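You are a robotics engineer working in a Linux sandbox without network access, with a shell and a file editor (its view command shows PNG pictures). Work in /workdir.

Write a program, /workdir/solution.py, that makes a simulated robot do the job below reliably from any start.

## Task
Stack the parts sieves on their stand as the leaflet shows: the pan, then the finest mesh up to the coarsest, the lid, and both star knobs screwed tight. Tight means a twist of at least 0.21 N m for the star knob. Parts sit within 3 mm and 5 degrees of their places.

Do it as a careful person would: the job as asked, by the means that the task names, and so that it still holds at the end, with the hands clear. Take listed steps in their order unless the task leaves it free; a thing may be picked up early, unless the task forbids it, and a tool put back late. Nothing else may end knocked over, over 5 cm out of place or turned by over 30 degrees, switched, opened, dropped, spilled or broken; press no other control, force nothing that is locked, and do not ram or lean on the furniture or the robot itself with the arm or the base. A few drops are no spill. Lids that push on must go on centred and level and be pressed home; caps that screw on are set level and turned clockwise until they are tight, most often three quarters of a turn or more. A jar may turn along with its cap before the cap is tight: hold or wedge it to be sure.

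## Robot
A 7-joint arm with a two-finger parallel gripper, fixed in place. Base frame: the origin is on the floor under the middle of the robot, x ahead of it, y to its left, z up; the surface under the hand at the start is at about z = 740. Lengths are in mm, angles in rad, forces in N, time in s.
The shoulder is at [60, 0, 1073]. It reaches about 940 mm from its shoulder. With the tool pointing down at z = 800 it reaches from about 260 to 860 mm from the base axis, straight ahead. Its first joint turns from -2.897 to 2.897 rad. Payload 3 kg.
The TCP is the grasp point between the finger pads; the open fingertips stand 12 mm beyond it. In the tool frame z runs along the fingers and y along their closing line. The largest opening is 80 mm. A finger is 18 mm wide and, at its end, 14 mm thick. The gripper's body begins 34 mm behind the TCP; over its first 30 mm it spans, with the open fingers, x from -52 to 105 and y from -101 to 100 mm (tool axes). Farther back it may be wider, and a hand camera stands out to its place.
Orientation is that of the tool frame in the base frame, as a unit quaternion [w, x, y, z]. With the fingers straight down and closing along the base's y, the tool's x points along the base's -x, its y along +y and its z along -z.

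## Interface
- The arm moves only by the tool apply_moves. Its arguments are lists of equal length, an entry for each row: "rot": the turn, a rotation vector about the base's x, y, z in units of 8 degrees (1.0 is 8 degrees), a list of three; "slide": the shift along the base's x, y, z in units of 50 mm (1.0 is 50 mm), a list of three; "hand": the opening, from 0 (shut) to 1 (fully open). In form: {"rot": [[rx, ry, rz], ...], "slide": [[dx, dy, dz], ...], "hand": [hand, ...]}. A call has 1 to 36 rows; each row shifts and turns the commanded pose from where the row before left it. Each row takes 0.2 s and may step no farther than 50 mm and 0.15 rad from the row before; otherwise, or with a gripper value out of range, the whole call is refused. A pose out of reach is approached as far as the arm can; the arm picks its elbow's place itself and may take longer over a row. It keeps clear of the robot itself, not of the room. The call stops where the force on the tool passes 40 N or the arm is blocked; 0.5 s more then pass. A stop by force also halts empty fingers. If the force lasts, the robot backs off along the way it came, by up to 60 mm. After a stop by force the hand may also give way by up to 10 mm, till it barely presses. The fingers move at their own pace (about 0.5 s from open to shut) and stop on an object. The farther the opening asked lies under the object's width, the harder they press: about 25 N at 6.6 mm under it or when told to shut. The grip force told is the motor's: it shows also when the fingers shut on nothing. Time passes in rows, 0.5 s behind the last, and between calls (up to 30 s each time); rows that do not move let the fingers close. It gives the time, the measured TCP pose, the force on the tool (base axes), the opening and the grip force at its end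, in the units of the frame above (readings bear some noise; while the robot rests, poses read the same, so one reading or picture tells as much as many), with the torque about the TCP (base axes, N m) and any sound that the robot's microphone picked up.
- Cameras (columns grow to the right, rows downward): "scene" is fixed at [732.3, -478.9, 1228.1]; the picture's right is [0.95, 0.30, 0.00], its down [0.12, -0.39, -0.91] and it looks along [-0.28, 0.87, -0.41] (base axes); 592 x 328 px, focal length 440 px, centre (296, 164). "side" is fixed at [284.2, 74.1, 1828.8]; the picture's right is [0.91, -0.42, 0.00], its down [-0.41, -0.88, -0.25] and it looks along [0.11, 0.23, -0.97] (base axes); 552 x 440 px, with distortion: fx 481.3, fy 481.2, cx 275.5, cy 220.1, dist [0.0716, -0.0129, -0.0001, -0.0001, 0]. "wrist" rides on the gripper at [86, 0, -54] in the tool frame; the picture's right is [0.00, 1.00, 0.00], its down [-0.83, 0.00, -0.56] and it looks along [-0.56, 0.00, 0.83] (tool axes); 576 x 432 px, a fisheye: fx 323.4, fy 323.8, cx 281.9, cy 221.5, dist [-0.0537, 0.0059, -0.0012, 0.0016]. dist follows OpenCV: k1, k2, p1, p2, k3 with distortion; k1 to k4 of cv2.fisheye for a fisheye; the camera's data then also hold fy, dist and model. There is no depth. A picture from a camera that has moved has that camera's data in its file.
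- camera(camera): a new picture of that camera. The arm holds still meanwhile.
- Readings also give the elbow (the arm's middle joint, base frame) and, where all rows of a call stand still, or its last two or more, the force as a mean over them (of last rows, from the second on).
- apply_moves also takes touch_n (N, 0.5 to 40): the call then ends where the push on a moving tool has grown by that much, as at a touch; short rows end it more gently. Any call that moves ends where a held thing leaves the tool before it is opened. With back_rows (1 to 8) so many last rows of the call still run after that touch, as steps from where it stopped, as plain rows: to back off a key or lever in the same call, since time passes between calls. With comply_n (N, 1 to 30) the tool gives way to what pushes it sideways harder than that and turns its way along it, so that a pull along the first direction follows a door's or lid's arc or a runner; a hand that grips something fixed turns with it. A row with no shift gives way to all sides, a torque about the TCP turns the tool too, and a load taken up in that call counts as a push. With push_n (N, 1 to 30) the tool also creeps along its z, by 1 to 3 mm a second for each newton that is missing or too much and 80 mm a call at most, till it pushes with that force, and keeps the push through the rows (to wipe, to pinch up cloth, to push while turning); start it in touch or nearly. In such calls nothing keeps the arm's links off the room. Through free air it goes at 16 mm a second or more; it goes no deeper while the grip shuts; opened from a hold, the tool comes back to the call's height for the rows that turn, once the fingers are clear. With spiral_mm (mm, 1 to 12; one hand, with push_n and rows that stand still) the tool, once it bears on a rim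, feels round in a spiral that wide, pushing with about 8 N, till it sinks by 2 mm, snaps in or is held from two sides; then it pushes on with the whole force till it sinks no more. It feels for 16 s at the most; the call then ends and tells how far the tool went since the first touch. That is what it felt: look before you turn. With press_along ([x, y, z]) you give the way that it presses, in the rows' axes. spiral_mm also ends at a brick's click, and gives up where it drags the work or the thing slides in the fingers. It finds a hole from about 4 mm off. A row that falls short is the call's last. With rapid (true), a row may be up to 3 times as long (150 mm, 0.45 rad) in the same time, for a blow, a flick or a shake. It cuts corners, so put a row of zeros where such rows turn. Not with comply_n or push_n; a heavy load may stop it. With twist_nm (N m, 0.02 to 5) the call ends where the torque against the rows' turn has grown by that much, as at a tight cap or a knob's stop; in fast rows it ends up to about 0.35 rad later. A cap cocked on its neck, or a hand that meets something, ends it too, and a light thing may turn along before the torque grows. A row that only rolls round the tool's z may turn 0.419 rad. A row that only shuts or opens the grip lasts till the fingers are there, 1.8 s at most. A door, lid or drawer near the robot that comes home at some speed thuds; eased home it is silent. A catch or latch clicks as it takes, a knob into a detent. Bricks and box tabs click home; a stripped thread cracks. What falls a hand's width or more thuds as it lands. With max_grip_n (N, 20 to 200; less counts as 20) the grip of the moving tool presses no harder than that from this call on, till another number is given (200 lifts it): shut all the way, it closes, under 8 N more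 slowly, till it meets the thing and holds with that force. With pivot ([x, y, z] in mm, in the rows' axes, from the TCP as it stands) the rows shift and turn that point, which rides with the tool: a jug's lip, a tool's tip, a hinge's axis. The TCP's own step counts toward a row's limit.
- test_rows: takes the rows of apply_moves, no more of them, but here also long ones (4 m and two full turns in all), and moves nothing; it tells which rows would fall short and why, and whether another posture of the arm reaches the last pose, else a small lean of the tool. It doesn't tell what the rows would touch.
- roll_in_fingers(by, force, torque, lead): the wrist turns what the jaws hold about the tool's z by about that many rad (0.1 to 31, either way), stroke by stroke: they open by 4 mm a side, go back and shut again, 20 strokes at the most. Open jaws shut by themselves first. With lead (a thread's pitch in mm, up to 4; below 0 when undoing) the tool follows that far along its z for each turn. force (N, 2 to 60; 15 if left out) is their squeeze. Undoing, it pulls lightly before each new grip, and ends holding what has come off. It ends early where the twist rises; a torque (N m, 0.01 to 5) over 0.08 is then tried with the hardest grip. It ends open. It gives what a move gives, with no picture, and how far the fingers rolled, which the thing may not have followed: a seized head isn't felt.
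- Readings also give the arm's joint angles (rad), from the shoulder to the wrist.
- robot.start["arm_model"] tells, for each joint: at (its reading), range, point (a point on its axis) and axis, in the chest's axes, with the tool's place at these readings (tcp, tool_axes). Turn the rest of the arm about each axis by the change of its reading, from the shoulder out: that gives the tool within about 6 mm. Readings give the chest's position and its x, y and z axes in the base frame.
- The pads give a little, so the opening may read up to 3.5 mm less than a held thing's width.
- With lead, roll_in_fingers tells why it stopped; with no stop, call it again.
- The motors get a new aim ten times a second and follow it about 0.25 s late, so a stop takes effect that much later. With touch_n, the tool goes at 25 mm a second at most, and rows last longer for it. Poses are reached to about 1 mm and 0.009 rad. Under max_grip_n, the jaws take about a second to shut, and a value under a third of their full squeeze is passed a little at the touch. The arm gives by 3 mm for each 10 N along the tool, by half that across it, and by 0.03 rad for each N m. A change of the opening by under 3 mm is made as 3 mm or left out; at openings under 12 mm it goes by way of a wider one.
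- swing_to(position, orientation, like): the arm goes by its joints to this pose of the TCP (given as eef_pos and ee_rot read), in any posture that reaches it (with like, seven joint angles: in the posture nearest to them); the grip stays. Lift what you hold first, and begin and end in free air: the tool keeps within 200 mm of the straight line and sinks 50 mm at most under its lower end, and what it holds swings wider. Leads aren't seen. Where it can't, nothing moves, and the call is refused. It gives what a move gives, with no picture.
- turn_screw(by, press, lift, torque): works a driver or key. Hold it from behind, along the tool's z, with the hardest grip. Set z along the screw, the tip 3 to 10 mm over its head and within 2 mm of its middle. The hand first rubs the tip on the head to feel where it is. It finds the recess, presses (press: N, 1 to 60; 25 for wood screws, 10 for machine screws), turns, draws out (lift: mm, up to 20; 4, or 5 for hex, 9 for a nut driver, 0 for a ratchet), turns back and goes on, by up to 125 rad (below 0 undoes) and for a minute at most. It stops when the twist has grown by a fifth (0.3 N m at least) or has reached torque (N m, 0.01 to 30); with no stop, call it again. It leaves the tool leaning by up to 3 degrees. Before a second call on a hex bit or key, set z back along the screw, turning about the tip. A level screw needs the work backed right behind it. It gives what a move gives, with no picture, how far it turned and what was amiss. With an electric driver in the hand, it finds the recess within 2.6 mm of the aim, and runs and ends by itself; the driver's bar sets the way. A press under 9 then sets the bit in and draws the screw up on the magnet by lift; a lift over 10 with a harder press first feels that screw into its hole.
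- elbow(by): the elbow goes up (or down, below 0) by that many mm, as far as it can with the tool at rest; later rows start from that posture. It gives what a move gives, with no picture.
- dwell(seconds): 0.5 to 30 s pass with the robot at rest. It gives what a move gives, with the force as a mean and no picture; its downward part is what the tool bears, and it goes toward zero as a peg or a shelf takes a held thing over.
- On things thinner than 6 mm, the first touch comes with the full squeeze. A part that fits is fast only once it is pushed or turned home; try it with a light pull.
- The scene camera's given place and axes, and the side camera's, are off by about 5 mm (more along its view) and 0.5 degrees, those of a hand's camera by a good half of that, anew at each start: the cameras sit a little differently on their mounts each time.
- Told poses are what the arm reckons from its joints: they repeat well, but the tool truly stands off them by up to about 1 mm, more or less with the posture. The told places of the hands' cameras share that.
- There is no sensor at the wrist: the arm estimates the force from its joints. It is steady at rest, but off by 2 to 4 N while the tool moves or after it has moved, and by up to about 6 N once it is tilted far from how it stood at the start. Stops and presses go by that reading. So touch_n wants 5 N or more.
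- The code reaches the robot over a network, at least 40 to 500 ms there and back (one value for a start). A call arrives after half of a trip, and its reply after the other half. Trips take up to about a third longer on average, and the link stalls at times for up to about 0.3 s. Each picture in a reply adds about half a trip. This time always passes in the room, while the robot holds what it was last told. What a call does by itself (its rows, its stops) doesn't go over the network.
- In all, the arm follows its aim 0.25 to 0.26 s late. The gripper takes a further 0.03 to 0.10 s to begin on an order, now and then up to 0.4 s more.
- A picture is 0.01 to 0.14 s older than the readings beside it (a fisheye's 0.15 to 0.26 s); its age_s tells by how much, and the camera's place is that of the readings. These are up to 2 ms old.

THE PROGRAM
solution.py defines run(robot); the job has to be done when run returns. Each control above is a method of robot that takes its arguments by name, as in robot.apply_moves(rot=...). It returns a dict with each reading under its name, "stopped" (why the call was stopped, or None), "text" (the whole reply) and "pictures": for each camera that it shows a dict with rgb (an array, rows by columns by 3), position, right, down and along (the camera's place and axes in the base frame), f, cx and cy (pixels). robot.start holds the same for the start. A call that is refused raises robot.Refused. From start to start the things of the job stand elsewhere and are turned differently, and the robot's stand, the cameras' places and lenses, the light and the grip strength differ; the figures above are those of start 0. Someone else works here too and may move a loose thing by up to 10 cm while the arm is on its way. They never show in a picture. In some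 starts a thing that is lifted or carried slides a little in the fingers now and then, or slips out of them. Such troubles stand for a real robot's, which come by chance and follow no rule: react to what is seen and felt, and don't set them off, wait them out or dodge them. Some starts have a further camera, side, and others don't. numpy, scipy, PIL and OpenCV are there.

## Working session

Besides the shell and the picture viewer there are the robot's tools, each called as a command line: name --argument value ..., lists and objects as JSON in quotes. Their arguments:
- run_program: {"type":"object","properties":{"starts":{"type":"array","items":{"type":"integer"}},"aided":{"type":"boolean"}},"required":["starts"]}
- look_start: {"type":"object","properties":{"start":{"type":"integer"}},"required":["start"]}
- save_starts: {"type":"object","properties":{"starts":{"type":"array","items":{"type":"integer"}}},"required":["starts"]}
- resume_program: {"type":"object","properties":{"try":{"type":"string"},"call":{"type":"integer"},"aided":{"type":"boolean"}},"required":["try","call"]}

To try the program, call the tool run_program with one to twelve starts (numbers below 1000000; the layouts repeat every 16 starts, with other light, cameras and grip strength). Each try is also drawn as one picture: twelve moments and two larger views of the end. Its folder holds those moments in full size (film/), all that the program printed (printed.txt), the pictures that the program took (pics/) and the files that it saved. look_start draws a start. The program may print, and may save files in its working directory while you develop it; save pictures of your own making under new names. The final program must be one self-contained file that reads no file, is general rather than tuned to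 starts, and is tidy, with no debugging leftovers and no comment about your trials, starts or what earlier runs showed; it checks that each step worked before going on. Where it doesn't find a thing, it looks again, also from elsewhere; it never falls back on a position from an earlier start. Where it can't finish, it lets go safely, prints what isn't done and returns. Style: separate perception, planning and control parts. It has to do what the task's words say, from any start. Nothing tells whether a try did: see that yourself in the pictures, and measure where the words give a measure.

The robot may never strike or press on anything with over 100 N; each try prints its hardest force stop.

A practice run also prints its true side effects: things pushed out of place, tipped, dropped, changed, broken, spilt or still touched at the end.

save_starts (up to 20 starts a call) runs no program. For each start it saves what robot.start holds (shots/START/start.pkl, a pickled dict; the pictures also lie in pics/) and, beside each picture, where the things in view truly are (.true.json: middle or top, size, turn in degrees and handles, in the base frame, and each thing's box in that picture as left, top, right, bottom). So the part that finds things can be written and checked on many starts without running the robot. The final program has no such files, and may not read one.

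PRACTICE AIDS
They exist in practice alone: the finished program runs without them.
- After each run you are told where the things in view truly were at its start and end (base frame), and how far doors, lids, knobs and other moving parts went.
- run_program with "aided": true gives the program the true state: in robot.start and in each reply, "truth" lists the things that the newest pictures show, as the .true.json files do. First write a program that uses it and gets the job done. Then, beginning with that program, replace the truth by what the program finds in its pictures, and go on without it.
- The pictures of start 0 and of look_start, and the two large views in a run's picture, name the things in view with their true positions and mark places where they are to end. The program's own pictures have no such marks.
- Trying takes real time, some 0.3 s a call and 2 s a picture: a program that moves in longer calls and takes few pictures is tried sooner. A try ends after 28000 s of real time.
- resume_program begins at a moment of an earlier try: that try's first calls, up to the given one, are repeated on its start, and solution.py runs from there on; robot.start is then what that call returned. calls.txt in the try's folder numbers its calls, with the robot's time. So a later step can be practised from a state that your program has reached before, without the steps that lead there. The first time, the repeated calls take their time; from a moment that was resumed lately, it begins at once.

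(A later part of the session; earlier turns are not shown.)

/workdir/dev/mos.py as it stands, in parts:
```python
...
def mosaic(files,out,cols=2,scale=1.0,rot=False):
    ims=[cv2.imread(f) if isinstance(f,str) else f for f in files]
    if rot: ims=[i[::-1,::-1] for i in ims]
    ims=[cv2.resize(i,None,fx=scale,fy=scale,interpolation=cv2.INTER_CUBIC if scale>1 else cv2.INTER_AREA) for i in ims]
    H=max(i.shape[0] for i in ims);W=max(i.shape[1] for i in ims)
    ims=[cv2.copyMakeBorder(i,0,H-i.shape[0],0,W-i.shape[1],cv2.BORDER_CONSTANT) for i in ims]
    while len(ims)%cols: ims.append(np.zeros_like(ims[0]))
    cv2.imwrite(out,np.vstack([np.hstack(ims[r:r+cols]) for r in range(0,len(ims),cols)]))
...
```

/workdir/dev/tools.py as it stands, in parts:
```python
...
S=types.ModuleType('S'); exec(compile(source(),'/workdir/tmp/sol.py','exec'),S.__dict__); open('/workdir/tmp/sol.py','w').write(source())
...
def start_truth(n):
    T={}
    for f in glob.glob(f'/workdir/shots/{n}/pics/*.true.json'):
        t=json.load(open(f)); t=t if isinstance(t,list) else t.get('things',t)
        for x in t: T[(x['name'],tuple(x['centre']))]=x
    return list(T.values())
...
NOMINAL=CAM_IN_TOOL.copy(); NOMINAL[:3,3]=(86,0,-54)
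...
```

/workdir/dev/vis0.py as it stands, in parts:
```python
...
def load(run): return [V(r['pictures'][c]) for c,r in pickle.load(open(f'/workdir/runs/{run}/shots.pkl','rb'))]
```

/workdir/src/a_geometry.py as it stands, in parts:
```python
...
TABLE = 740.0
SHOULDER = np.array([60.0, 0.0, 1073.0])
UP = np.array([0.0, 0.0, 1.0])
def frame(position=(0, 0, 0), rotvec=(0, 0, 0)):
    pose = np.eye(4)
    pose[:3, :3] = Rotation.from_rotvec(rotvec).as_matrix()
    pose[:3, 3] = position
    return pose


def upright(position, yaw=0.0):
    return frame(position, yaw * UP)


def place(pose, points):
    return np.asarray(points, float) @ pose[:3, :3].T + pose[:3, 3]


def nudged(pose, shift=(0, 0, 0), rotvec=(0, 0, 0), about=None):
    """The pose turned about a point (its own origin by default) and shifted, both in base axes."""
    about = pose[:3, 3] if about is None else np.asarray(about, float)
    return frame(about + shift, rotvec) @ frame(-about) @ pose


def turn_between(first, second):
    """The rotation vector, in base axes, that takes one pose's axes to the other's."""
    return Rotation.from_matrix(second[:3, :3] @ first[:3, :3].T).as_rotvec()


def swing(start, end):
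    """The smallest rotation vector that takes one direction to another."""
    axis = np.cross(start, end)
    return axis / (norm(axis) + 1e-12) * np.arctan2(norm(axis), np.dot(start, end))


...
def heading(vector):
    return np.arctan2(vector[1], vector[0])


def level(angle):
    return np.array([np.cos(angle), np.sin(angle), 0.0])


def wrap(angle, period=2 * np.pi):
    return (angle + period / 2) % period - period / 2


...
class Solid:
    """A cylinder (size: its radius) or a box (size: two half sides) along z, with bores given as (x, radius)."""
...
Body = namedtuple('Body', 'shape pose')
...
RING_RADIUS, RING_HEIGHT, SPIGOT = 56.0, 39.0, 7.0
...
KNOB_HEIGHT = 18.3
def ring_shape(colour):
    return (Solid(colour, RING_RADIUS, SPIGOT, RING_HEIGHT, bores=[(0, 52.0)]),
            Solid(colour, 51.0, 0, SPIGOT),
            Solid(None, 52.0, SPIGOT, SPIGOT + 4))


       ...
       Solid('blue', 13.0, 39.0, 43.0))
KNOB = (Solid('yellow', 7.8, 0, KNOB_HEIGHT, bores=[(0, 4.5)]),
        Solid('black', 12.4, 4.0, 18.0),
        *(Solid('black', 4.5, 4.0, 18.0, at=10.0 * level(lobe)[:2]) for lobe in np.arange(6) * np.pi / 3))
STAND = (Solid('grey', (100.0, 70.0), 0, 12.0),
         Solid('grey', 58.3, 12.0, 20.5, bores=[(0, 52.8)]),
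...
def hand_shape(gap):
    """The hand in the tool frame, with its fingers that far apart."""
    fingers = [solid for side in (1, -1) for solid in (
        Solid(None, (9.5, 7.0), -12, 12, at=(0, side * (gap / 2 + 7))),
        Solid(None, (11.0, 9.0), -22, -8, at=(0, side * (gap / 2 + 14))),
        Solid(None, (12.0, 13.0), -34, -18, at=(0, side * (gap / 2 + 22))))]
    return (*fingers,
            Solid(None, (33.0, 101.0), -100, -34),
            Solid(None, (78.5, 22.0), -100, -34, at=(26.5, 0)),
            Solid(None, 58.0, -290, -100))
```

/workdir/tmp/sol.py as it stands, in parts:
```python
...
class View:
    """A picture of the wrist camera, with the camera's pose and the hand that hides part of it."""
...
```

View /workdir/start0/pics/000_scene.png

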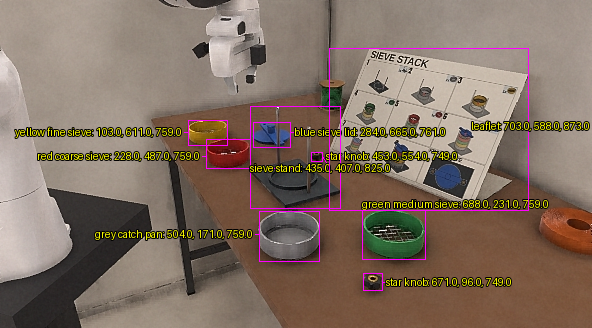

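View /workdir/start0/pics/000_wrist.png

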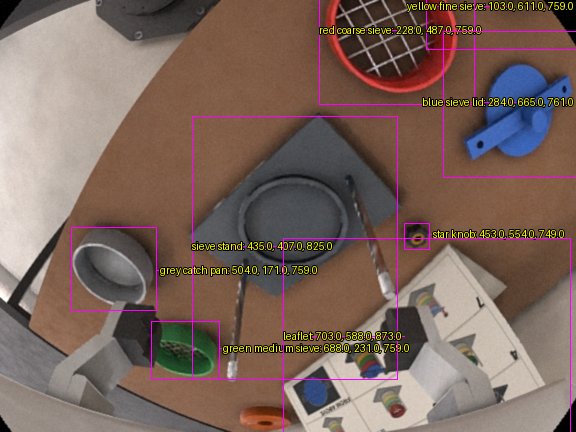

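```bash
cd /workdir; cat dev/mos.py; python3 - <<'E'
import sys; sys.path.insert(0,'dev')
from tools import *
for n in range(16):
    s=pickle.load(open(f'shots/{n}/start.pkl','rb'))
    T=start_truth(n)
    print(n,'tcp',s['eef_pos'],s['ee_rot'],list(s['pictures']))
    for t in sorted(T,key=lambda t:t['name']):
        c=np.array(t['centre']); print('    %-22s %s yaw %5.0f  r %4.0f th %4.0f'%(t['name'],c,t['yaw'],np.hypot(c[0]-60,c[1]),np.degrees(np.arctan2(c[1],c[0]-60))))
E
```

```text
import sys, cv2, numpy as np
def mosaic(files,out,cols=2,scale=1.0,rot=False):
    ims=[cv2.imread(f) if isinstance(f,str) else f for f in files]
    if rot: ims=[i[::-1,::-1] for i in ims]
    ims=[cv2.resize(i,None,fx=scale,fy=scale,interpolation=cv2.INTER_CUBIC if scale>1 else cv2.INTER_AREA) for i in ims]
    H=max(i.shape[0] for i in ims);W=max(i.shape[1] for i in ims)
    ims=[cv2.copyMakeBorder(i,0,H-i.shape[0],0,W-i.shape[1],cv2.BORDER_CONSTANT) for i in ims]
    while len(ims)%cols: ims.append(np.zeros_like(ims[0]))
    cv2.imwrite(out,np.vstack([np.hstack(ims[r:r+cols]) for r in range(0,len(ims),cols)]))
if __name__=='__main__':
    mosaic(sys.argv[4:],sys.argv[1],int(sys.argv[2]),float(sys.argv[3]))
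0 tcp [326.1, 389.8, 981.5] [0.0, 0.0, 1.0, 0.0] ['scene', 'wrist', 'side']
    blue sieve lid         [284. 665. 761.] yaw   -53  r  702 th   71
    green medium sieve     [688. 231. 759.] yaw    24  r  669 th   20
    grey catch pan         [504. 171. 759.] yaw   -83  r  476 th   21
    leaflet                [703. 588. 873.] yaw   -30  r  871 th   42
    red coarse sieve       [228. 487. 759.] yaw   122  r  515 th   71
    sieve stand            [435. 407. 825.] yaw   -45  r  553 th   47
    star knob              [453. 554. 749.] yaw    59  r  679 th   55
    star knob              [671.  96. 749.] yaw    30  r  618 th    9
    yellow fine sieve      [103. 611. 759.] yaw   -41  r  613 th   86
1 tcp [386.0, 294.0, 1038.8] [0.0, 0.0, 1.0, 0.0] ['scene', 'wrist', 'side']
    blue sieve lid         [331. 660. 761.] yaw   -43  r  713 th   68
    green medium sieve     [584. 139. 759.] yaw  -167  r  542 th   15
    grey catch pan         [699. 252. 759.] yaw   146  r  687 th   22
    red coarse sieve       [236. 489. 759.] yaw    28  r  520 th   70
    sieve stand            [435. 407. 825.] yaw   -45  r  553 th   47
    star knob              [616. 373. 749.] yaw   -15  r  670 th   34
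    star knob              [547. 443. 749.] yaw   165  r  658 th   42
    yellow fine sieve      [ 81. 692. 759.] yaw   -40  r  692 th   88
2 tcp [480.2, -70.1, 1016.7] [0.0, 0.0, 1.0, 0.0] ['scene', 'wrist', 'side']
    blue sieve lid         [407. 620. 761.] yaw   -32  r  710 th   61
    green medium sieve     [755.  22. 759.] yaw   -94  r  695 th    2
    grey catch pan         [586.  81. 759.] yaw   138  r  532 th    9
    red coarse sieve       [281. 436. 759.] yaw    30  r  489 th   63
    star knob              [643. 177. 749.] yaw    30  r  609 th   17
    star knob              [419. 226. 749.] yaw   -59  r  424 th   32
    yellow fine sieve      [152. 616. 759.] yaw    10  r  623 th   82
3 tcp [376.0, 307.1, 1020.9] [0.0, 0.001, 1.0, 0.001] ['scene', 'wrist', 'side']
    blue sieve lid         [709. 294. 761.] yaw   -88  r  712 th   24
    green medium sieve     [ 576. -346.  759.] yaw  -126  r  621 th  -34
    grey catch pan         [ 557. -117.  759.] yaw   -97  r  511 th  -13
    red coarse sieve       [560. 304. 759.] yaw     4  r  585 th   31
    sieve stand            [645.  80. 825.] yaw   -90  r  590 th    8
    star knob              [ 756. -143.  749.] yaw   -73  r  711 th  -12
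    star knob              [793. 104. 749.] yaw   -61  r  740 th    8
    yellow fine sieve      [553. 517. 759.] yaw    10  r  714 th   46
4 tcp [364.0, 394.9, 1025.1] [-0.001, 0.0, 1.0, 0.001] ['scene', 'wrist', 'side']
    blue sieve lid         [355. 710. 761.] yaw  -108  r  769 th   67
    green medium sieve     [795. 147. 759.] yaw   139  r  750 th   11
    grey catch pan         [537. 157. 759.] yaw   -75  r  502 th   18
    leaflet                [678. 569. 873.] yaw   -45  r  840 th   43
    red coarse sieve       [216. 490. 759.] yaw   -32  r  514 th   72
    sieve stand            [470. 371. 825.] yaw   -45  r  553 th   42
    star knob              [698. 308. 749.] yaw   159  r  708 th   26
    star knob              [612. 296. 749.] yaw   -96  r  626 th   28
    yellow fine sieve      [ 86. 590. 759.] yaw   161  r  591 th   87
5 tcp [499.2, -110.2, 1062.8] [-0.002, 0.0, 1.0, 0.0] ['scene', 'wrist', 'side']
    blue sieve lid         [411. 583. 761.] yaw   -45  r  681 th   59
    green medium sieve     [705. -40. 759.] yaw   106  r  646 th   -4
    grey catch pan         [866.  70. 759.] yaw    79  r  809 th    5
    red coarse sieve       [366. 262. 759.] yaw   -50  r  403 th   41
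    star knob              [679. 178. 749.] yaw     8  r  644 th   16
    star knob              [532. 124. 749.] yaw   169  r  488 th   15
    yellow fine sieve      [163. 545. 759.] yaw   -53  r  555 th   79
6 tcp [400.7, 286.1, 1015.8] [-0.001, 0.0, 1.0, 0.0] ['scene', 'wrist', 'side']
    blue sieve lid         [417. 607. 761.] yaw   -42  r  704 th   60
    green medium sieve     [869. 108. 759.] yaw    -3  r  816 th    8
    grey catch pan         [664. 242. 759.] yaw  -140  r  651 th   22
    red coarse sieve       [221. 429. 759.] yaw   -21  r  458 th   69
    sieve stand            [505. 336. 825.] yaw   -45  r  558 th   37
    star knob              [734. 333. 749.] yaw   -51  r  752 th   26
    star knob              [555. 103. 749.] yaw  -138  r  506 th   12
    yellow fine sieve      [128. 585. 759.] yaw   158  r  589 th   83
7 tcp [428.6, -101.1, 1006.7] [0.0, 0.001, 1.0, -0.001] ['scene', 'wrist', 'side']
    blue sieve lid         [773. 198. 761.] yaw   -94  r  740 th   16
    green medium sieve     [ 713. -368.  759.] yaw   -57  r  750 th  -29
    grey catch pan         [ 535. -215.  759.] yaw   -82  r  521 th  -24
    red coarse sieve       [566. 198. 759.] yaw    16  r  543 th   21
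    sieve stand            [645. -20. 825.] yaw   -90  r  585 th   -2
    star knob              [496.  16. 749.] yaw    62  r  436 th    2
    star knob              [ 594. -367.  749.] yaw     8  r  648 th  -34
    yellow fine sieve      [542. 409. 759.] yaw    44  r  632 th   40
8 tcp [45.5, 472.0, 1000.9] [0.0, 0.0, 1.0, 0.0] ['scene', 'wrist', 'side']
    blue sieve lid         [130. 794. 761.] yaw    70  r  797 th   85
    green medium sieve     [577.  85. 759.] yaw   106  r  524 th    9
    grey catch pan         [359. 232. 759.] yaw    15  r  378 th   38
    red coarse sieve       [ 31. 569. 759.] yaw   -57  r  570 th   93
    sieve stand            [258. 442. 825.] yaw   -45  r  484 th   66
    star knob              [413. 441. 749.] yaw  -147  r  565 th   51
    star knob              [491. 370. 749.] yaw    77  r  568 th   41
    yellow fine sieve      [-106.  692.  759.] yaw   178  r  712 th  103
9 tcp [360.3, 373.8, 1072.8] [0.0, 0.0, 1.0, 0.0] ['scene', 'wrist', 'side']
    blue sieve lid         [396. 816. 761.] yaw   148  r  882 th   68
    green medium sieve     [779. 128. 759.] yaw   -65  r  730 th   10
    grey catch pan         [625. 210. 759.] yaw   -52  r  603 th   20
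    red coarse sieve       [347. 510. 759.] yaw    40  r  585 th   61
    sieve stand            [541. 442. 825.] yaw   -45  r  653 th   43
    star knob              [741. 407. 749.] yaw   155  r  793 th   31
    star knob              [494. 276. 749.] yaw   145  r  514 th   32
    yellow fine sieve      [201. 660. 759.] yaw   156  r  675 th   78
10 tcp [426.4, 36.1, 1075.4] [0.0, -0.001, 1.0, -0.001] ['scene', 'wrist', 'side']
    blue sieve lid         [424. 610. 761.] yaw  -165  r  710 th   59
    green medium sieve     [775.  47. 759.] yaw   -49  r  717 th    4
    grey catch pan         [551.  40. 759.] yaw    36  r  493 th    5
    red coarse sieve       [268. 340. 759.] yaw    27  r  399 th   59
    sieve stand            [470. 230. 825.] yaw   -45  r  470 th   29
    star knob              [556. 304. 749.] yaw   -39  r  582 th   32
    star knob              [642. -51. 749.] yaw   179  r  584 th   -5
    yellow fine sieve      [119. 506. 759.] yaw    11  r  509 th   83
11 tcp [67.7, 465.1, 1083.9] [0.0, 0.001, 1.0, 0.0] ['scene', 'wrist', 'side']
    blue sieve lid         [288. 668. 761.] yaw   -52  r  706 th   71
    green medium sieve     [681. 133. 759.] yaw  -178  r  635 th   12
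    grey catch pan         [517. 240. 759.] yaw   -38  r  516 th   28
    red coarse sieve       [196. 530. 759.] yaw    24  r  547 th   76
    star knob              [665. 294. 749.] yaw  -156  r  673 th   26
    star knob              [568. 423. 749.] yaw  -148  r  661 th   40
    yellow fine sieve      [ 33. 660. 759.] yaw   132  r  661 th   92
12 tcp [474.8, 103.1, 1029.7] [0.0, 0.0, 1.0, 0.001] ['scene', 'wrist', 'side']
    blue sieve lid         [743. 215. 761.] yaw   -90  r  716 th   17
    green medium sieve     [ 549. -461.  759.] yaw  -164  r  672 th  -43
    grey catch pan         [ 653. -256.  759.] yaw     0  r  646 th  -23
    red coarse sieve       [543. 105. 759.] yaw  -176  r  494 th   12
    sieve stand            [645. -70. 825.] yaw   -90  r  589 th   -7
    star knob              [ 768. -246.  749.] yaw   127  r  750 th  -19
    star knob              [ 657. -346.  749.] yaw   171  r  690 th  -30
    yellow fine sieve      [600. 375. 759.] yaw    19  r  657 th   35
13 tcp [365.6, 423.6, 1049.4] [0.0, 0.0, 1.0, 0.0] ['scene', 'wrist', 'side']
    blue sieve lid         [355. 703. 761.] yaw   -35  r  762 th   67
    green medium sieve     [769. 111. 759.] yaw  -165  r  718 th    9
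    grey catch pan         [597. 191. 759.] yaw   -92  r  570 th   20
    leaflet                [715. 552. 873.] yaw   -41  r  857 th   40
    red coarse sieve       [241. 494. 759.] yaw    43  r  526 th   70
    sieve stand            [435. 407. 825.] yaw   -45  r  553 th   47
    star knob              [321. 298. 749.] yaw   -10  r  396 th   49
    star knob              [670. 307. 749.] yaw   106  r  683 th   27
    yellow fine sieve      [124. 589. 759.] yaw   -12  r  592 th   84
14 tcp [48.7, 434.6, 1068.5] [0.0, 0.0, 1.0, 0.0] ['scene', 'wrist', 'side']
    blue sieve lid         [297. 731. 761.] yaw   -32  r  768 th   72
    green medium sieve     [723. 195. 759.] yaw    51  r  691 th   16
    grey catch pan         [485. 238. 759.] yaw    27  r  487 th   29
    red coarse sieve       [143. 633. 759.] yaw   -87  r  638 th   83
    star knob              [667. 458. 749.] yaw    41  r  760 th   37
    star knob              [572. 398. 749.] yaw   -12  r  648 th   38
    yellow fine sieve      [ 53. 791. 759.] yaw   -11  r  791 th   91
15 tcp [551.4, -34.5, 1011.8] [0.0, 0.0, 1.0, 0.0] ['scene', 'wrist', 'side']
    blue sieve lid         [310. 670. 761.] yaw  -158  r  715 th   70
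    green medium sieve     [672. 112. 759.] yaw    68  r  622 th   10
    grey catch pan         [590. 321. 759.] yaw    87  r  620 th   31
    red coarse sieve       [165. 544. 759.] yaw   -30  r  554 th   79
    star knob              [698. 367. 749.] yaw   137  r  736 th   30
    star knob              [825. 207. 749.] yaw    12  r  793 th   15
    yellow fine sieve      [ 54. 758. 759.] yaw    40  r  758 th   90
```

```bash
cd /workdir; python3 - <<'E'
import re
p='src/a_geometry.py'; s=open(p).read()
a=s.index("KNOB = ("); b=s.index("STAND = (")
s=s[:a]+'''KNOB = (Solid('yellow', 8.0, 0, KNOB_HEIGHT, bores=[(0, 4.3)]),
        Solid('grey', 12.7, 6.0, 18.0, bores=[(0, 8.0)]),
        *(Solid('grey', 3.4, 6.0, 18.0, at=11.3 * level(lobe)[:2]) for lobe in np.arange(6) * np.pi / 3))
'''+s[b:]
s=s.replace("Solid(None, 52.0, SPIGOT, SPIGOT + 4))","Solid('mesh', 52.0, SPIGOT, SPIGOT + 4))")
s=s.replace("Solid(None, (12.0, 13.0), -34, -18, at=(0, side * (gap / 2 + 22)))","Solid(None, (12.0, 11.0), -34, -18, at=(0, side * (gap / 2 + 19)))")
open(p,'w').write(s)
E
cat > src/c_planning.py <<'E'


# ======================================================================================================
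# Planning: reach, clearance, grasps and routes
# ======================================================================================================

FACING_DOWN = np.diag([-1.0, 1.0, -1.0, 1.0])
MIDDLE_ROLL, ROLL_SPAN = radians(45), radians(140)
CAMERA_SLANT = radians(34)


def bearing(point):
    return heading(point - SHOULDER)


def tool_at(position, yaw, pitch=0.0):
    """The tool pointing down with its camera looking towards `yaw`; a pitch swings the fingers that way."""
    return upright(position, yaw) @ frame(rotvec=(0, -pitch, 0)) @ FACING_DOWN


def viewpoint(mount, target, distance, yaw, slant=CAMERA_SLANT):
    """The tool pose from which the camera has the target in the middle of its picture."""
    tool = tool_at((0, 0, 0), yaw, slant - CAMERA_SLANT)
    return nudged(tool, target - place(tool @ mount, distance * UP))


def split(tool):
    """A tool pose as the arm sees it: radius, bearing, height, roll of the wrist and two angles of lean."""
    angle = bearing(tool[:3, 3])
    ahead = inv(upright(SHOULDER * (1, 1, 0), angle)) @ tool
    lean = swing(-UP, ahead[:3, 2])
    roll = heading(-(frame(rotvec=-lean) @ ahead)[:3, 0])
    return np.array([ahead[0, 3], angle, ahead[2, 3], MIDDLE_ROLL + wrap(roll - MIDDLE_ROLL), *lean[:2]])


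def join(radius, angle, height, roll, *lean):
    return upright(SHOULDER * (1, 1, 0), angle) @ frame((radius, 0, height), (*lean, 0)) @ tool_at((0, 0, 0), roll)


def path(waypoints, pace):
    """The poses that follow the first waypoint on the way through the others, at most `pace` mm apart."""
    poses = []
    for start, end in zip(map(split, waypoints), map(split, waypoints[1:])):
        radius, angle, height, roll, *lean = end - start
        length = norm((radius, angle * max(start[0], end[0]), height))
        count = int(np.ceil(max(length / pace, (abs(angle + roll) + norm(lean)) / 0.13) - 1e-6))
        poses += [join(*values) for values in np.linspace(start, end, count + 1)[1:]]
    return poses
E
cat > src/d_control.py <<'E'


# ======================================================================================================
# Control: the arm, its fingers and its camera
# ======================================================================================================

WIDEST = 80.0
MOST_ROWS = 36
TRAVEL, SLOW, CREEP = 45.0, 15.0, 4.0  # mm a row


class Setback(Exception):
    """A step did not work; it may on another attempt."""


class Arm:
    def __init__(self, robot):
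        self.robot, self.reading = robot, robot.start
        self.aim, self.opening = self.pose, self.gap
        picture = robot.start['pictures']['wrist']
        axes = Rotation.from_matrix(np.transpose([picture['right'], picture['down'], picture['along']]))
        self.mount = inv(self.pose) @ frame(picture['position'], axes.as_rotvec())

    @property
    def pose(self):
        return frame(self.reading['eef_pos'], Rotation.from_quat(np.roll(self.reading['ee_rot'], -1)).as_rotvec())

    @property
    def gap(self):
        return self.reading['finger_gap']

    def rows(self, poses):
        pairs = list(zip([self.aim, *poses], poses))
        return dict(slide=[((end - start)[:3, 3] / 50).tolist() for start, end in pairs],
                    rot=[(turn_between(start, end) / radians(8)).tolist() for start, end in pairs],
                    hand=[self.opening / WIDEST] * len(poses))

    def take_reading(self, reply):
        """Keeps a reply's readings, and starts the next move from where the tool is if it has left its aim."""
        self.reading = reply
        astray = norm((self.pose - self.aim)[:3, 3]) > 1.5 or norm(turn_between(self.pose, self.aim)) > 0.016
        if astray or reply['stopped']:
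            self.aim = self.pose

    def follow(self, poses, **feel):
        """Runs through the poses. Tells whether the touch or twist asked for in `feel` ended the move."""
        for first in range(0, len(poses), MOST_ROWS):
            part = poses[first:first + MOST_ROWS]
            reply = self.robot.apply_moves(**self.rows(part), **feel)
            self.aim = part[-1]
            self.take_reading(reply)
            if 'out of reach' in reply['text']:
                raise Setback('a pose was out of reach')
            if reply['stopped']:
                if feel and 'asked' in reply['stopped']:
                    return True
                raise Setback(reply['stopped'])
        return False

    def move(self, *waypoints, pace=TRAVEL, **feel):
        return self.follow([*path([self.aim, *waypoints], pace), waypoints[-1]], **feel)

    def look(self):
        picture = self.robot.camera(camera='wrist')['pictures']['wrist']
        return View(picture, Body(hand_shape(self.gap), self.pose), self.mount)
E
cat > dev/wrap.py <<'E'


import pickle as _pickle, time as _time
class _Spy:
    def __init__(s, robot):
        s._r = robot; s.start = robot.start; s.Refused = robot.Refused; s.log = [('start', {}, robot.start)]
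    def __getattr__(s, name):
        def call(**kw):
            r = getattr(s._r, name)(**kw); s.log.append((name, kw, r))
            n = len(s.log) - 1
            if name == 'camera': print('      #%d pic %d' % (n, sum(x[0] == 'camera' for x in s.log) - 1))
            elif name == 'test_rows': print('      #%d test %s' % (n, r['text'][:200].replace('\n', ' ')))
            else: print('      #%d %s %s %s -> t %.1f %s F %s M %s gap %.1f/%.0f %s' % (n, name[:5], len(kw.get('rot', [])), {k: v for k, v in kw.items() if k not in ('rot', 'slide', 'hand')} or '', r['clock'], r['eef_pos'], r['ft_force'], r['moment'], r['finger_gap'], r['grasp_force'], (r['stopped'] or '')[:70]), [x[:150] for x in r['text'].split('\n') if x.split(':')[0] in ('fingers rolled', 'strokes') or 'sound' in x or 'heard' in x or 'reach' in x or 'spiral' in x] or '')
            return r
        return call
_run = run
def run(robot):
    spy = _Spy(robot)
    try: _run(spy)
    finally: _pickle.dump(spy.log, open('log.pkl', 'wb'))
E
cat > dev/ex14.py <<'E'


def run(robot):
    arm = Arm(robot)
    th0 = bearing(arm.pose[:3, 3])
    def at(th): return viewpoint(arm.mount, SHOULDER * (1, 1, 0) + 620 * level(th) + TABLE * UP, 480, th, radians(15))
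    arm.move(at(th0)); r = robot.camera(camera='wrist')
    st = [t for t in r['truth'] if 'stand' in t['name']]
    if not st:
        arm.move(at(radians(35))); r = robot.camera(camera='wrist'); st = [t for t in r['truth'] if 'stand' in t['name']]
    c = np.array([*st[0]['centre'][:2], TABLE]); th = bearing(c)
    for d in (-28, 0, 28): arm.move(at(th + radians(d))); arm.look()
    for d in (-80, 0, 90, 170):
        arm.move(tool_at(c + 260 * UP - 40 * level(th), th + radians(d))); arm.look()
    arm.move(at(th))
E
cat src/a_*.py src/b_*.py src/c_*.py src/d_*.py dev/ex14.py dev/wrap.py > solution.py; python3 -c "
import sys; sys.path.insert(0,'dev')
from tools import *
t=S.tool_at([500,200,900],1.0,0.3); print(np.abs(S.join(*S.split(t))-t).max(), S.split(t), t[:3,2])
print(S.viewpoint(NOMINAL,np.array([680,0,740.]),480,0,np.radians(15)))
"
```

```text
9.69724300858843e-13 [483.32   0.43 900.     0.57   0.16  -0.25] [ 0.16  0.25 -0.96]
[[  -0.95    0.     -0.33  617.65]
 [   0.      1.      0.      0.08]
 [   0.33    0.     -0.95 1124.09]
 [   0.      0.      0.      1.  ]]
```

run_program --starts '[0,1,2,3,4,5,6,7]' --aided true

```text
start 0: the program ran to its end; ended at 32 s after 17 calls; force stops 0; side effects: none; picture: runs/017_start0/film.png
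truly, at the start (base frame, mm): grey catch pan middle [504.0, 171.0, 759.0], turned -83.0 degrees; yellow fine sieve middle [103.0, 611.0, 759.0], turned -41.0 degrees; green medium sieve middle [688.0, 231.0, 759.0], turned 24.0 degrees; red coarse sieve middle [228.0, 487.0, 759.0], turned 122.0 degrees; blue sieve lid middle [284.0, 665.0, 761.0], turned -53.0 degrees; star knob middle [453.0, 554.0, 749.0], turned 59.0 degrees; star knob middle [671.0, 96.0, 749.0], turned 30.0 degrees; sieve stand middle [435.0, 407.0, 825.0], turned -45.0 degrees; leaflet middle [703.0, 588.0, 873.0], turned -30.0 degrees
truly, at the end (base frame, mm): grey catch pan middle [504.0, 171.0, 759.0], turned -83.0 degrees; yellow fine sieve middle [103.0, 611.0, 759.0], turned -41.0 degrees; green medium sieve middle [688.0, 231.0, 759.0], turned 24.0 degrees; red coarse sieve middle [228.0, 487.0, 759.0], turned 122.0 degrees; blue sieve lid middle [284.0, 665.0, 761.0], turned -53.0 degrees; star knob middle [453.0, 554.0, 749.0], turned 59.0 degrees; star knob middle [671.0, 96.0, 749.0], turned 30.0 degrees; sieve stand middle [435.0, 407.0, 825.0], turned -45.0 degrees; leaflet middle [703.0, 588.0, 873.0], turned -30.0 degrees
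      #1 apply 12  -> t 3.0 [374.9, 461.6, 1122.9] F [-0.7, 0.7, 0.4] M [-0.06, -0.22, 0.05] gap 80.0/0  
      #2 pic 0
      #3 apply 9  -> t 5.7 [587.3, 184.7, 1123.3] F [1.5, 0.9, -0.2] M [-0.03, 0.04, -0.01] gap 80.0/0  
      #4 pic 1
      #5 apply 8  -> t 8.1 [438.1, 410.8, 1123.0] F [-0.9, 1.6, 2.3] M [-0.12, -0.3, 0.03] gap 80.0/0  
      #6 pic 2
      #7 apply 8  -> t 10.7 [201.3, 540.7, 1123.7] F [-0.7, 1.1, -1.2] M [-0.2, -0.25, 0.03] gap 80.0/0  
      #8 pic 3
      #9 apply 19  -> t 15.4 [408.3, 376.9, 998.6] F [-0.2, 1.2, 0.7] M [-0.2, -0.11, -0.04] gap 80.0/0  
      #10 pic 4
      #11 apply 12  -> t 18.6 [407.8, 377.9, 1000.0] F [-0.6, 1.8, -1.1] M [-0.13, -0.16, -0.03] gap 80.0/0  
      #12 pic 5
      #13 apply 14  -> t 22.2 [408.2, 378.3, 1000.5] F [0.7, 0.3, -0.6] M [-0.13, 0.02, 0.07] gap 80.0/0  
      #14 pic 6
      #15 apply 12  -> t 25.5 [408.2, 378.2, 1000.5] F [0.9, 1.5, -1.1] M [-0.17, -0.03, 0.03] gap 80.0/0  
      #16 pic 7
      #17 apply 27  -> t 31.7 [438.7, 412.1, 1122.0] F [-1.1, 0.9, 0.2] M [-0.07, -0.06, 0.08] gap 80.0/0

start 1: the program crashed; ended at 0 s after 1 calls; force stops 0; side effects: none; picture: runs/017_start1/film.png
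truly, at the start (base frame, mm): grey catch pan middle [699.0, 252.0, 759.0], turned 146.0 degrees; yellow fine sieve middle [81.0, 692.0, 759.0], turned -40.0 degrees; green medium sieve middle [584.0, 139.0, 759.0], turned -167.0 degrees; red coarse sieve middle [236.0, 489.0, 759.0], turned 28.0 degrees; blue sieve lid middle [331.0, 660.0, 761.0], turned -43.0 degrees; star knob middle [616.0, 373.0, 749.0], turned -15.0 degrees; star knob middle [547.0, 443.0, 749.0], turned 165.0 degrees; sieve stand middle [435.0, 407.0, 825.0], turned -45.0 degrees
truly, at the end (base frame, mm): grey catch pan middle [699.0, 252.0, 759.0], turned 146.0 degrees; yellow fine sieve middle [81.0, 692.0, 759.0], turned -40.0 degrees; green medium sieve middle [584.0, 139.0, 759.0], turned -167.0 degrees; red coarse sieve middle [236.0, 489.0, 759.0], turned 28.0 degrees; blue sieve lid middle [331.0, 660.0, 761.0], turned -43.0 degrees; star knob middle [616.0, 373.0, 749.0], turned -15.0 degrees; star knob middle [547.0, 443.0, 749.0], turned 165.0 degrees; sieve stand middle [435.0, 407.0, 825.0], turned -45.0 degrees
Traceback (most recent call last):
  File "solution.py", line 587, in run
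    try: _run(spy)
         ~~~~^^^^^
  File "solution.py", line 560, in run
    arm.move(at(th0)); r = robot.camera(camera='wrist')
    ~~~~~~~~^^^^^^^^^
  File "solution.py", line 549, in move
    return self.follow([*path([self.aim, *waypoints], pace), waypoints[-1]], **feel)
           ~~~~~~~~~~~^^^^^^^^^^^^^^^^^^^^^^^^^^^^^^^^^^^^^^^^^^^^^^^^^^^^^^^^^^^^^^
  File "solution.py", line 537, in follow
    reply = self.robot.apply_moves(**self.rows(part), **feel)
  File "solution.py", line 577, in call
    r = getattr(s._r, name)(**kw); s.log.append((name, kw, r))
Refused: 1.00125 is not a number from 0 to 1

start 2: the program ran to its end; ended at 37 s after 19 calls; force stops 0; side effects: none; picture: runs/017_start2/film.png
truly, at the start (base frame, mm): grey catch pan middle [586.0, 81.0, 759.0], turned 138.0 degrees; yellow fine sieve middle [152.0, 616.0, 759.0], turned 10.0 degrees; green medium sieve middle [755.0, 22.0, 759.0], turned -94.0 degrees; red coarse sieve middle [281.0, 436.0, 759.0], turned 30.0 degrees; blue sieve lid middle [407.0, 620.0, 761.0], turned -32.0 degrees; star knob middle [643.0, 177.0, 749.0], turned 30.0 degrees; star knob middle [419.0, 226.0, 749.0], turned -59.0 degrees
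truly, at the end (base frame, mm): grey catch pan middle [586.0, 81.0, 759.0], turned 138.0 degrees; yellow fine sieve middle [152.0, 616.0, 759.0], turned 10.0 degrees; green medium sieve middle [755.0, 22.0, 759.0], turned -94.0 degrees; red coarse sieve middle [281.0, 436.0, 759.0], turned 30.0 degrees; blue sieve lid middle [407.0, 620.0, 761.0], turned -32.0 degrees; star knob middle [643.0, 177.0, 749.0], turned 30.0 degrees; star knob middle [419.0, 226.0, 749.0], turned -59.0 degrees; sieve stand middle [506.0, 336.0, 825.0], turned -45.0 degrees; leaflet middle [808.0, 444.0, 873.0], turned -64.0 degrees
      #1 apply 5  -> t 1.7 [611.0, -91.2, 1122.3] F [-2.0, -0.8, 0.1] M [0.04, -0.11, -0.08] gap 80.0/0  
      #2 pic 0
      #3 apply 11  -> t 5.0 [516.7, 321.4, 1123.0] F [-1.0, -0.9, 0.2] M [0.09, -0.03, 0.01] gap 80.0/0  
      #4 pic 1
      #5 apply 7  -> t 7.7 [612.0, 87.5, 1123.1] F [-0.8, 0.2, -1.6] M [-0.02, 0.18, -0.04] gap 80.0/0  
      #6 pic 2
      #7 apply 8  -> t 10.6 [505.4, 336.6, 1123.3] F [-0.8, -0.8, -0.2] M [0.2, 0.07, 0.0] gap 80.0/0  
      #8 pic 3
      #9 apply 8  -> t 13.6 [294.9, 506.5, 1123.1] F [-0.1, -0.5, -0.9] M [0.12, 0.05, 0.03] gap 80.0/0  
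      #10 pic 4
      #11 apply 19  -> t 18.8 [473.6, 311.8, 1000.8] F [-1.3, -0.7, -0.3] M [0.1, -0.02, -0.13] gap 80.0/0  
      #12 pic 5
      #13 apply 12  -> t 22.6 [473.9, 312.0, 1000.5] F [-1.0, -0.5, -1.0] M [0.17, -0.08, 0.03] gap 80.0/0  
      #14 pic 6
      #15 apply 14  -> t 26.7 [474.1, 311.7, 1000.5] F [-2.0, -0.7, -0.3] M [0.19, -0.15, -0.08] gap 80.0/0  
      #16 pic 7
      #17 apply 12  -> t 30.3 [474.0, 311.8, 1000.3] F [-1.4, -0.6, -1.1] M [0.06, -0.17, -0.02] gap 80.0/0  
      #18 pic 8
      #19 apply 27  -> t 37.0 [505.4, 337.5, 1123.0] F [-1.3, -0.5, -0.6] M [0.01, -0.01, -0.07] gap 80.0/0

start 3: the program crashed; ended at 0 s after 1 calls; force stops 0; side effects: none; picture: runs/017_start3/film.png
truly, at the start (base frame, mm): grey catch pan middle [557.0, -117.0, 759.0], turned -97.0 degrees; yellow fine sieve middle [553.0, 517.0, 759.0], turned 10.0 degrees; green medium sieve middle [576.0, -346.0, 759.0], turned -126.0 degrees; red coarse sieve middle [560.0, 304.0, 759.0], turned 4.0 degrees; blue sieve lid middle [709.0, 294.0, 761.0], turned -88.0 degrees; star knob middle [756.0, -143.0, 749.0], turned -73.0 degrees; star knob middle [793.0, 104.0, 749.0], turned -61.0 degrees; sieve stand middle [645.0, 80.0, 825.0], turned -90.0 degrees
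truly, at the end (base frame, mm): grey catch pan middle [557.0, -117.0, 759.0], turned -97.0 degrees; yellow fine sieve middle [553.0, 517.0, 759.0], turned 10.0 degrees; green medium sieve middle [576.0, -346.0, 759.0], turned -126.0 degrees; red coarse sieve middle [560.0, 304.0, 759.0], turned 4.0 degrees; blue sieve lid middle [709.0, 294.0, 761.0], turned -88.0 degrees; star knob middle [756.0, -143.0, 749.0], turned -73.0 degrees; star knob middle [793.0, 104.0, 749.0], turned -61.0 degrees; sieve stand middle [645.0, 80.0, 825.0], turned -90.0 degrees
Traceback (most recent call last):
  File "solution.py", line 587, in run
    try: _run(spy)
         ~~~~^^^^^
  File "solution.py", line 560, in run
    arm.move(at(th0)); r = robot.camera(camera='wrist')
    ~~~~~~~~^^^^^^^^^
  File "solution.py", line 549, in move
    return self.follow([*path([self.aim, *waypoints], pace), waypoints[-1]], **feel)
           ~~~~~~~~~~~^^^^^^^^^^^^^^^^^^^^^^^^^^^^^^^^^^^^^^^^^^^^^^^^^^^^^^^^^^^^^^
  File "solution.py", line 537, in follow
    reply = self.robot.apply_moves(**self.rows(part), **feel)
  File "solution.py", line 577, in call
    r = getattr(s._r, name)(**kw); s.log.append((name, kw, r))
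Refused: 1.00125 is not a number from 0 to 1

start 4: the program ran to its end; ended at 37 s after 17 calls; force stops 0; side effects: none; picture: runs/017_start4/film.png
truly, at the start (base frame, mm): grey catch pan middle [537.0, 157.0, 759.0], turned -75.0 degrees; yellow fine sieve middle [86.0, 590.0, 759.0], turned 161.0 degrees; green medium sieve middle [795.0, 147.0, 759.0], turned 139.0 degrees; red coarse sieve middle [216.0, 490.0, 759.0], turned -32.0 degrees; blue sieve lid middle [355.0, 710.0, 761.0], turned -108.0 degrees; star knob middle [698.0, 308.0, 749.0], turned 159.0 degrees; star knob middle [612.0, 296.0, 749.0], turned -96.0 degrees; sieve stand middle [470.0, 371.0, 825.0], turned -45.0 degrees; leaflet middle [678.0, 569.0, 873.0], turned -45.0 degrees
truly, at the end (base frame, mm): grey catch pan middle [537.0, 157.0, 759.0], turned -75.0 degrees; yellow fine sieve middle [86.0, 590.0, 759.0], turned 161.0 degrees; green medium sieve middle [795.0, 147.0, 759.0], turned 139.0 degrees; red coarse sieve middle [216.0, 490.0, 759.0], turned -32.0 degrees; blue sieve lid middle [355.0, 710.0, 761.0], turned -108.0 degrees; star knob middle [698.0, 308.0, 749.0], turned 159.0 degrees; star knob middle [612.0, 296.0, 749.0], turned -96.0 degrees; sieve stand middle [470.0, 371.0, 825.0], turned -45.0 degrees; leaflet middle [678.0, 569.0, 873.0], turned -45.0 degrees
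      #1 apply 11  -> t 2.9 [402.3, 441.8, 1123.3] F [-0.5, 1.0, -1.5] M [-0.08, 0.05, 0.14] gap 80.0/0  
      #2 pic 0
      #3 apply 10  -> t 6.4 [601.5, 134.8, 1123.6] F [-0.4, 0.8, -1.3] M [0.04, 0.12, 0.19] gap 80.0/0  
      #4 pic 1
      #5 apply 8  -> t 9.6 [475.0, 374.0, 1122.9] F [-0.1, 2.1, -1.0] M [-0.23, 0.05, 0.21] gap 80.0/0  
      #6 pic 2
      #7 apply 8  -> t 12.9 [250.8, 525.5, 1123.5] F [-0.8, -0.3, 0.5] M [0.12, -0.08, 0.16] gap 80.0/0  
      #8 pic 3
      #9 apply 19  -> t 18.2 [440.0, 344.3, 1001.1] F [-1.1, 2.0, -0.8] M [-0.31, -0.08, 0.32] gap 80.0/0  
      #10 pic 4
      #11 apply 12  -> t 22.1 [440.0, 344.4, 1001.1] F [-1.0, 1.8, -1.4] M [-0.17, -0.05, 0.13] gap 80.0/0  
      #12 pic 5
      #13 apply 14  -> t 26.3 [440.2, 344.7, 1001.1] F [0.5, 0.6, -1.5] M [-0.01, 0.08, 0.06] gap 80.0/0  
      #14 pic 6
      #15 apply 12  -> t 30.2 [440.0, 344.4, 1000.3] F [-1.4, 1.2, -1.0] M [-0.1, -0.11, 0.1] gap 80.0/0  
      #16 pic 7
      #17 apply 27  -> t 37.3 [475.0, 372.8, 1123.4] F [1.5, 1.7, -0.6] M [-0.12, 0.19, 0.1] gap 80.0/0

start 5: the program ran to its end; ended at 34 s after 19 calls; force stops 0; side effects: none; picture: runs/017_start5/film.png
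truly, at the start (base frame, mm): grey catch pan middle [866.0, 70.0, 759.0], turned 79.0 degrees; yellow fine sieve middle [163.0, 545.0, 759.0], turned -53.0 degrees; green medium sieve middle [705.0, -40.0, 759.0], turned 106.0 degrees; red coarse sieve middle [366.0, 262.0, 759.0], turned -50.0 degrees; blue sieve lid middle [411.0, 583.0, 761.0], turned -45.0 degrees; star knob middle [679.0, 178.0, 749.0], turned 8.0 degrees; star knob middle [532.0, 124.0, 749.0], turned 169.0 degrees
truly, at the end (base frame, mm): grey catch pan middle [866.0, 70.0, 759.0], turned 79.0 degrees; yellow fine sieve middle [163.0, 545.0, 759.0], turned -53.0 degrees; green medium sieve middle [705.0, -40.0, 759.0], turned 106.0 degrees; red coarse sieve middle [366.0, 262.0, 759.0], turned -50.0 degrees; blue sieve lid middle [411.0, 583.0, 761.0], turned -45.0 degrees; star knob middle [679.0, 178.0, 749.0], turned 8.0 degrees; star knob middle [532.0, 124.0, 749.0], turned 169.0 degrees; sieve stand middle [506.0, 336.0, 825.0], turned -45.0 degrees; leaflet middle [769.0, 424.0, 873.0], turned -44.0 degrees
      #1 apply 6  -> t 1.8 [601.9, -135.0, 1123.3] F [-1.6, 0.8, -0.9] M [-0.08, -0.02, -0.32] gap 80.0/0  
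      #2 pic 0
      #3 apply 12  -> t 5.2 [516.4, 321.3, 1123.3] F [-1.5, 0.9, 0.4] M [0.0, -0.06, -0.26] gap 80.0/0  
      #4 pic 1
      #5 apply 7  -> t 7.6 [610.9, 88.1, 1123.6] F [-1.1, 0.7, 1.2] M [0.03, -0.13, -0.23] gap 80.0/0  
      #6 pic 2
      #7 apply 8  -> t 10.1 [505.1, 337.5, 1123.5] F [-0.3, 0.2, -0.2] M [0.06, 0.0, -0.07] gap 80.0/0  
      #8 pic 3
      #9 apply 8  -> t 12.7 [294.5, 506.4, 1124.0] F [-0.2, 0.2, 0.6] M [0.09, 0.01, -0.13] gap 80.0/0  
      #10 pic 4
      #11 apply 19  -> t 17.4 [474.5, 311.4, 999.2] F [-0.1, 0.5, -1.2] M [-0.03, -0.02, -0.21] gap 80.0/0  
      #12 pic 5
      #13 apply 12  -> t 20.8 [474.3, 311.7, 999.7] F [-0.8, 0.2, 0.6] M [0.06, 0.02, -0.21] gap 80.0/0  
      #14 pic 6
      #15 apply 14  -> t 24.5 [474.2, 312.1, 999.6] F [-0.3, -0.2, -0.3] M [0.04, -0.09, -0.11] gap 80.0/0  
      #16 pic 7
      #17 apply 12  -> t 27.8 [474.4, 311.8, 999.6] F [0.2, -0.1, 0.5] M [0.19, 0.05, -0.33] gap 80.0/0  
      #18 pic 8
      #19 apply 27  -> t 34.2 [505.1, 337.1, 1124.1] F [-0.9, -0.1, 1.0] M [0.0, -0.01, -0.23] gap 80.0/0

start 6: the program ran to its end; ended at 36 s after 17 calls; force stops 0; side effects: none; picture: runs/017_start6/film.png
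truly, at the start (base frame, mm): grey catch pan middle [664.0, 242.0, 759.0], turned -140.0 degrees; yellow fine sieve middle [128.0, 585.0, 759.0], turned 158.0 degrees; green medium sieve middle [869.0, 108.0, 759.0], turned -3.0 degrees; red coarse sieve middle [221.0, 429.0, 759.0], turned -21.0 degrees; blue sieve lid middle [417.0, 607.0, 761.0], turned -42.0 degrees; star knob middle [734.0, 333.0, 749.0], turned -51.0 degrees; star knob middle [555.0, 103.0, 749.0], turned -138.0 degrees; sieve stand middle [505.0, 336.0, 825.0], turned -45.0 degrees
truly, at the end (base frame, mm): grey catch pan middle [664.0, 242.0, 759.0], turned -140.0 degrees; yellow fine sieve middle [128.0, 585.0, 759.0], turned 158.0 degrees; green medium sieve middle [869.0, 108.0, 759.0], turned -3.0 degrees; red coarse sieve middle [221.0, 429.0, 759.0], turned -21.0 degrees; blue sieve lid middle [417.0, 607.0, 761.0], turned -42.0 degrees; star knob middle [734.0, 333.0, 749.0], turned -51.0 degrees; star knob middle [555.0, 103.0, 749.0], turned -138.0 degrees; sieve stand middle [505.0, 336.0, 825.0], turned -45.0 degrees; leaflet middle [719.0, 568.0, 873.0], turned -48.0 degrees
      #1 apply 9  -> t 2.5 [486.2, 359.0, 1124.3] F [-0.6, 1.1, -0.6] M [-0.21, -0.08, 0.22] gap 80.0/0  
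      #2 pic 0
      #3 apply 8  -> t 5.4 [610.6, 88.1, 1124.8] F [0.2, 2.1, -0.1] M [-0.26, 0.13, 0.11] gap 80.0/0  
      #4 pic 1
      #5 apply 8  -> t 8.6 [504.1, 336.7, 1124.5] F [0.1, -0.6, -0.4] M [0.02, -0.01, 0.06] gap 80.0/0  
      #6 pic 2
      #7 apply 8  -> t 11.7 [293.6, 505.6, 1124.5] F [-0.1, 0.3, 0.0] M [-0.03, -0.01, 0.1] gap 80.0/0  
      #8 pic 3
      #9 apply 19  -> t 17.0 [472.8, 311.1, 1000.7] F [-0.9, 1.4, -0.7] M [-0.15, -0.07, 0.06] gap 80.0/0  
      #10 pic 4
      #11 apply 12  -> t 20.9 [473.3, 311.5, 1000.6] F [-0.1, -0.2, 0.4] M [-0.01, 0.02, 0.09] gap 80.0/0  
      #12 pic 5
      #13 apply 14  -> t 25.2 [473.4, 311.6, 1000.6] F [0.3, 0.7, -0.6] M [-0.04, -0.11, 0.03] gap 80.0/0  
      #14 pic 6
      #15 apply 12  -> t 29.0 [473.5, 311.8, 1000.6] F [0.1, 0.3, -0.5] M [-0.02, 0.01, 0.06] gap 80.0/0  
      #16 pic 7
      #17 apply 27  -> t 35.9 [504.5, 337.7, 1125.3] F [-0.9, 1.1, -1.0] M [-0.17, -0.14, 0.1] gap 80.0/0

start 7: the program ran to its end; ended at 31 s after 17 calls; force stops 0; side effects: none; picture: runs/017_start7/film.png
truly, at the start (base frame, mm): grey catch pan middle [535.0, -215.0, 759.0], turned -82.0 degrees; yellow fine sieve middle [542.0, 409.0, 759.0], turned 44.0 degrees; green medium sieve middle [713.0, -368.0, 759.0], turned -57.0 degrees; red coarse sieve middle [566.0, 198.0, 759.0], turned 16.0 degrees; blue sieve lid middle [773.0, 198.0, 761.0], turned -94.0 degrees; star knob middle [496.0, 16.0, 749.0], turned 62.0 degrees; star knob middle [594.0, -367.0, 749.0], turned 8.0 degrees; sieve stand middle [645.0, -20.0, 825.0], turned -90.0 degrees
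truly, at the end (base frame, mm): grey catch pan middle [535.0, -215.0, 759.0], turned -82.0 degrees; yellow fine sieve middle [542.0, 409.0, 759.0], turned 44.0 degrees; green medium sieve middle [713.0, -368.0, 759.0], turned -57.0 degrees; red coarse sieve middle [566.0, 198.0, 759.0], turned 16.0 degrees; blue sieve lid middle [773.0, 198.0, 761.0], turned -94.0 degrees; star knob middle [496.0, 16.0, 749.0], turned 62.0 degrees; star knob middle [594.0, -367.0, 749.0], turned 8.0 degrees; sieve stand middle [645.0, -20.0, 825.0], turned -90.0 degrees
      #1 apply 6  -> t 1.8 [598.0, -147.3, 1123.4] F [-0.1, 1.5, 0.3] M [-0.2, -0.07, 0.13] gap 80.0/0  
      #2 pic 0
      #3 apply 5  -> t 3.8 [543.9, -278.9, 1123.5] F [0.5, 0.8, -0.3] M [-0.17, 0.04, 0.06] gap 80.0/0  
      #4 pic 1
      #5 apply 8  -> t 6.4 [618.4, -18.3, 1123.3] F [0.3, -1.4, -0.5] M [0.04, -0.04, -0.21] gap 80.0/0  
      #6 pic 2
      #7 apply 8  -> t 9.2 [561.0, 246.4, 1124.3] F [-1.0, -1.0, -0.2] M [0.0, -0.1, 0.04] gap 80.0/0  
      #8 pic 3
      #9 apply 19  -> t 14.1 [604.5, -18.8, 999.4] F [0.1, 0.1, 0.5] M [-0.04, -0.07, -0.01] gap 80.0/0  
      #10 pic 4
      #11 apply 12  -> t 17.6 [605.0, -18.4, 999.5] F [-0.4, -1.5, 0.2] M [0.01, -0.09, 0.02] gap 80.0/0  
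      #12 pic 5
      #13 apply 14  -> t 21.4 [604.8, -19.0, 999.7] F [1.0, 0.4, -0.7] M [-0.06, 0.02, 0.12] gap 80.0/0  
      #14 pic 6
      #15 apply 12  -> t 24.9 [604.8, -19.1, 999.4] F [-0.7, -0.2, 1.0] M [0.1, -0.09, 0.03] gap 80.0/0  
      #16 pic 7
      #17 apply 27  -> t 31.3 [617.5, -18.3, 1124.5] F [0.6, -0.9, 0.4] M [-0.01, 0.0, -0.16] gap 80.0/0
```

```bash
cd /workdir; sed -i 's/self.aim, self.opening = self.pose, self.gap/self.aim, self.opening = self.pose, WIDEST/' src/d_control.py
cat > dev/wrap.py <<'E'


import pickle as _pickle, builtins as _b
_out = open('trace.txt', 'w')
def trace(*a): _b.print(*a, file=_out, flush=True)
def print(*a): _b.print(*a); trace(*a)
class _Spy:
    def __init__(s, robot):
        s._r = robot; s.start = robot.start; s.Refused = robot.Refused; s.log = [('start', {}, robot.start)]
    def __getattr__(s, name):
        def call(**kw):
            r = getattr(s._r, name)(**kw); s.log.append((name, kw, r))
            n = len(s.log) - 1
            if name == 'camera': trace('      #%d pic %d' % (n, sum(x[0] == 'camera' for x in s.log) - 1))
            elif name == 'test_rows': trace('      #%d test %s' % (n, r['text'][:160].replace('\n', ' ')))
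            else: trace('      #%d %s %s %s -> t %.1f %s F %s M %s gap %.1f/%.0f %s' % (n, name[:5], len(kw.get('rot', [])), {k: v for k, v in kw.items() if k not in ('rot', 'slide', 'hand')} or '', r['clock'], r['eef_pos'], r['ft_force'], r['moment'], r['finger_gap'], r['grasp_force'], (r['stopped'] or '')[:70]), [x[:150] for x in r['text'].split('\n') if x.split(':')[0] in ('fingers rolled', 'strokes') or 'sound' in x or 'heard' in x or 'reach' in x or 'spiral' in x] or '')
            return r
        return call
_run = run
def run(robot):
    spy = _Spy(robot)
    try: _run(spy)
    finally: _pickle.dump(spy.log, open('log.pkl', 'wb'))
E
cat src/a_*.py src/b_*.py src/c_*.py src/d_*.py dev/ex14.py dev/wrap.py > solution.py
python3 - <<'E'
import sys; sys.path.insert(0,'dev')
from mos import mosaic
import glob
fs=[]
for s in (0,2,5,7):
    p=sorted(glob.glob(f'runs/017_start{s}/pics/*wrist.png')); fs+=[p[-7],p[-6],p[-5]]
mosaic(fs,'tmp/a.png',3,0.8)
E
```

```text
(no output)
```

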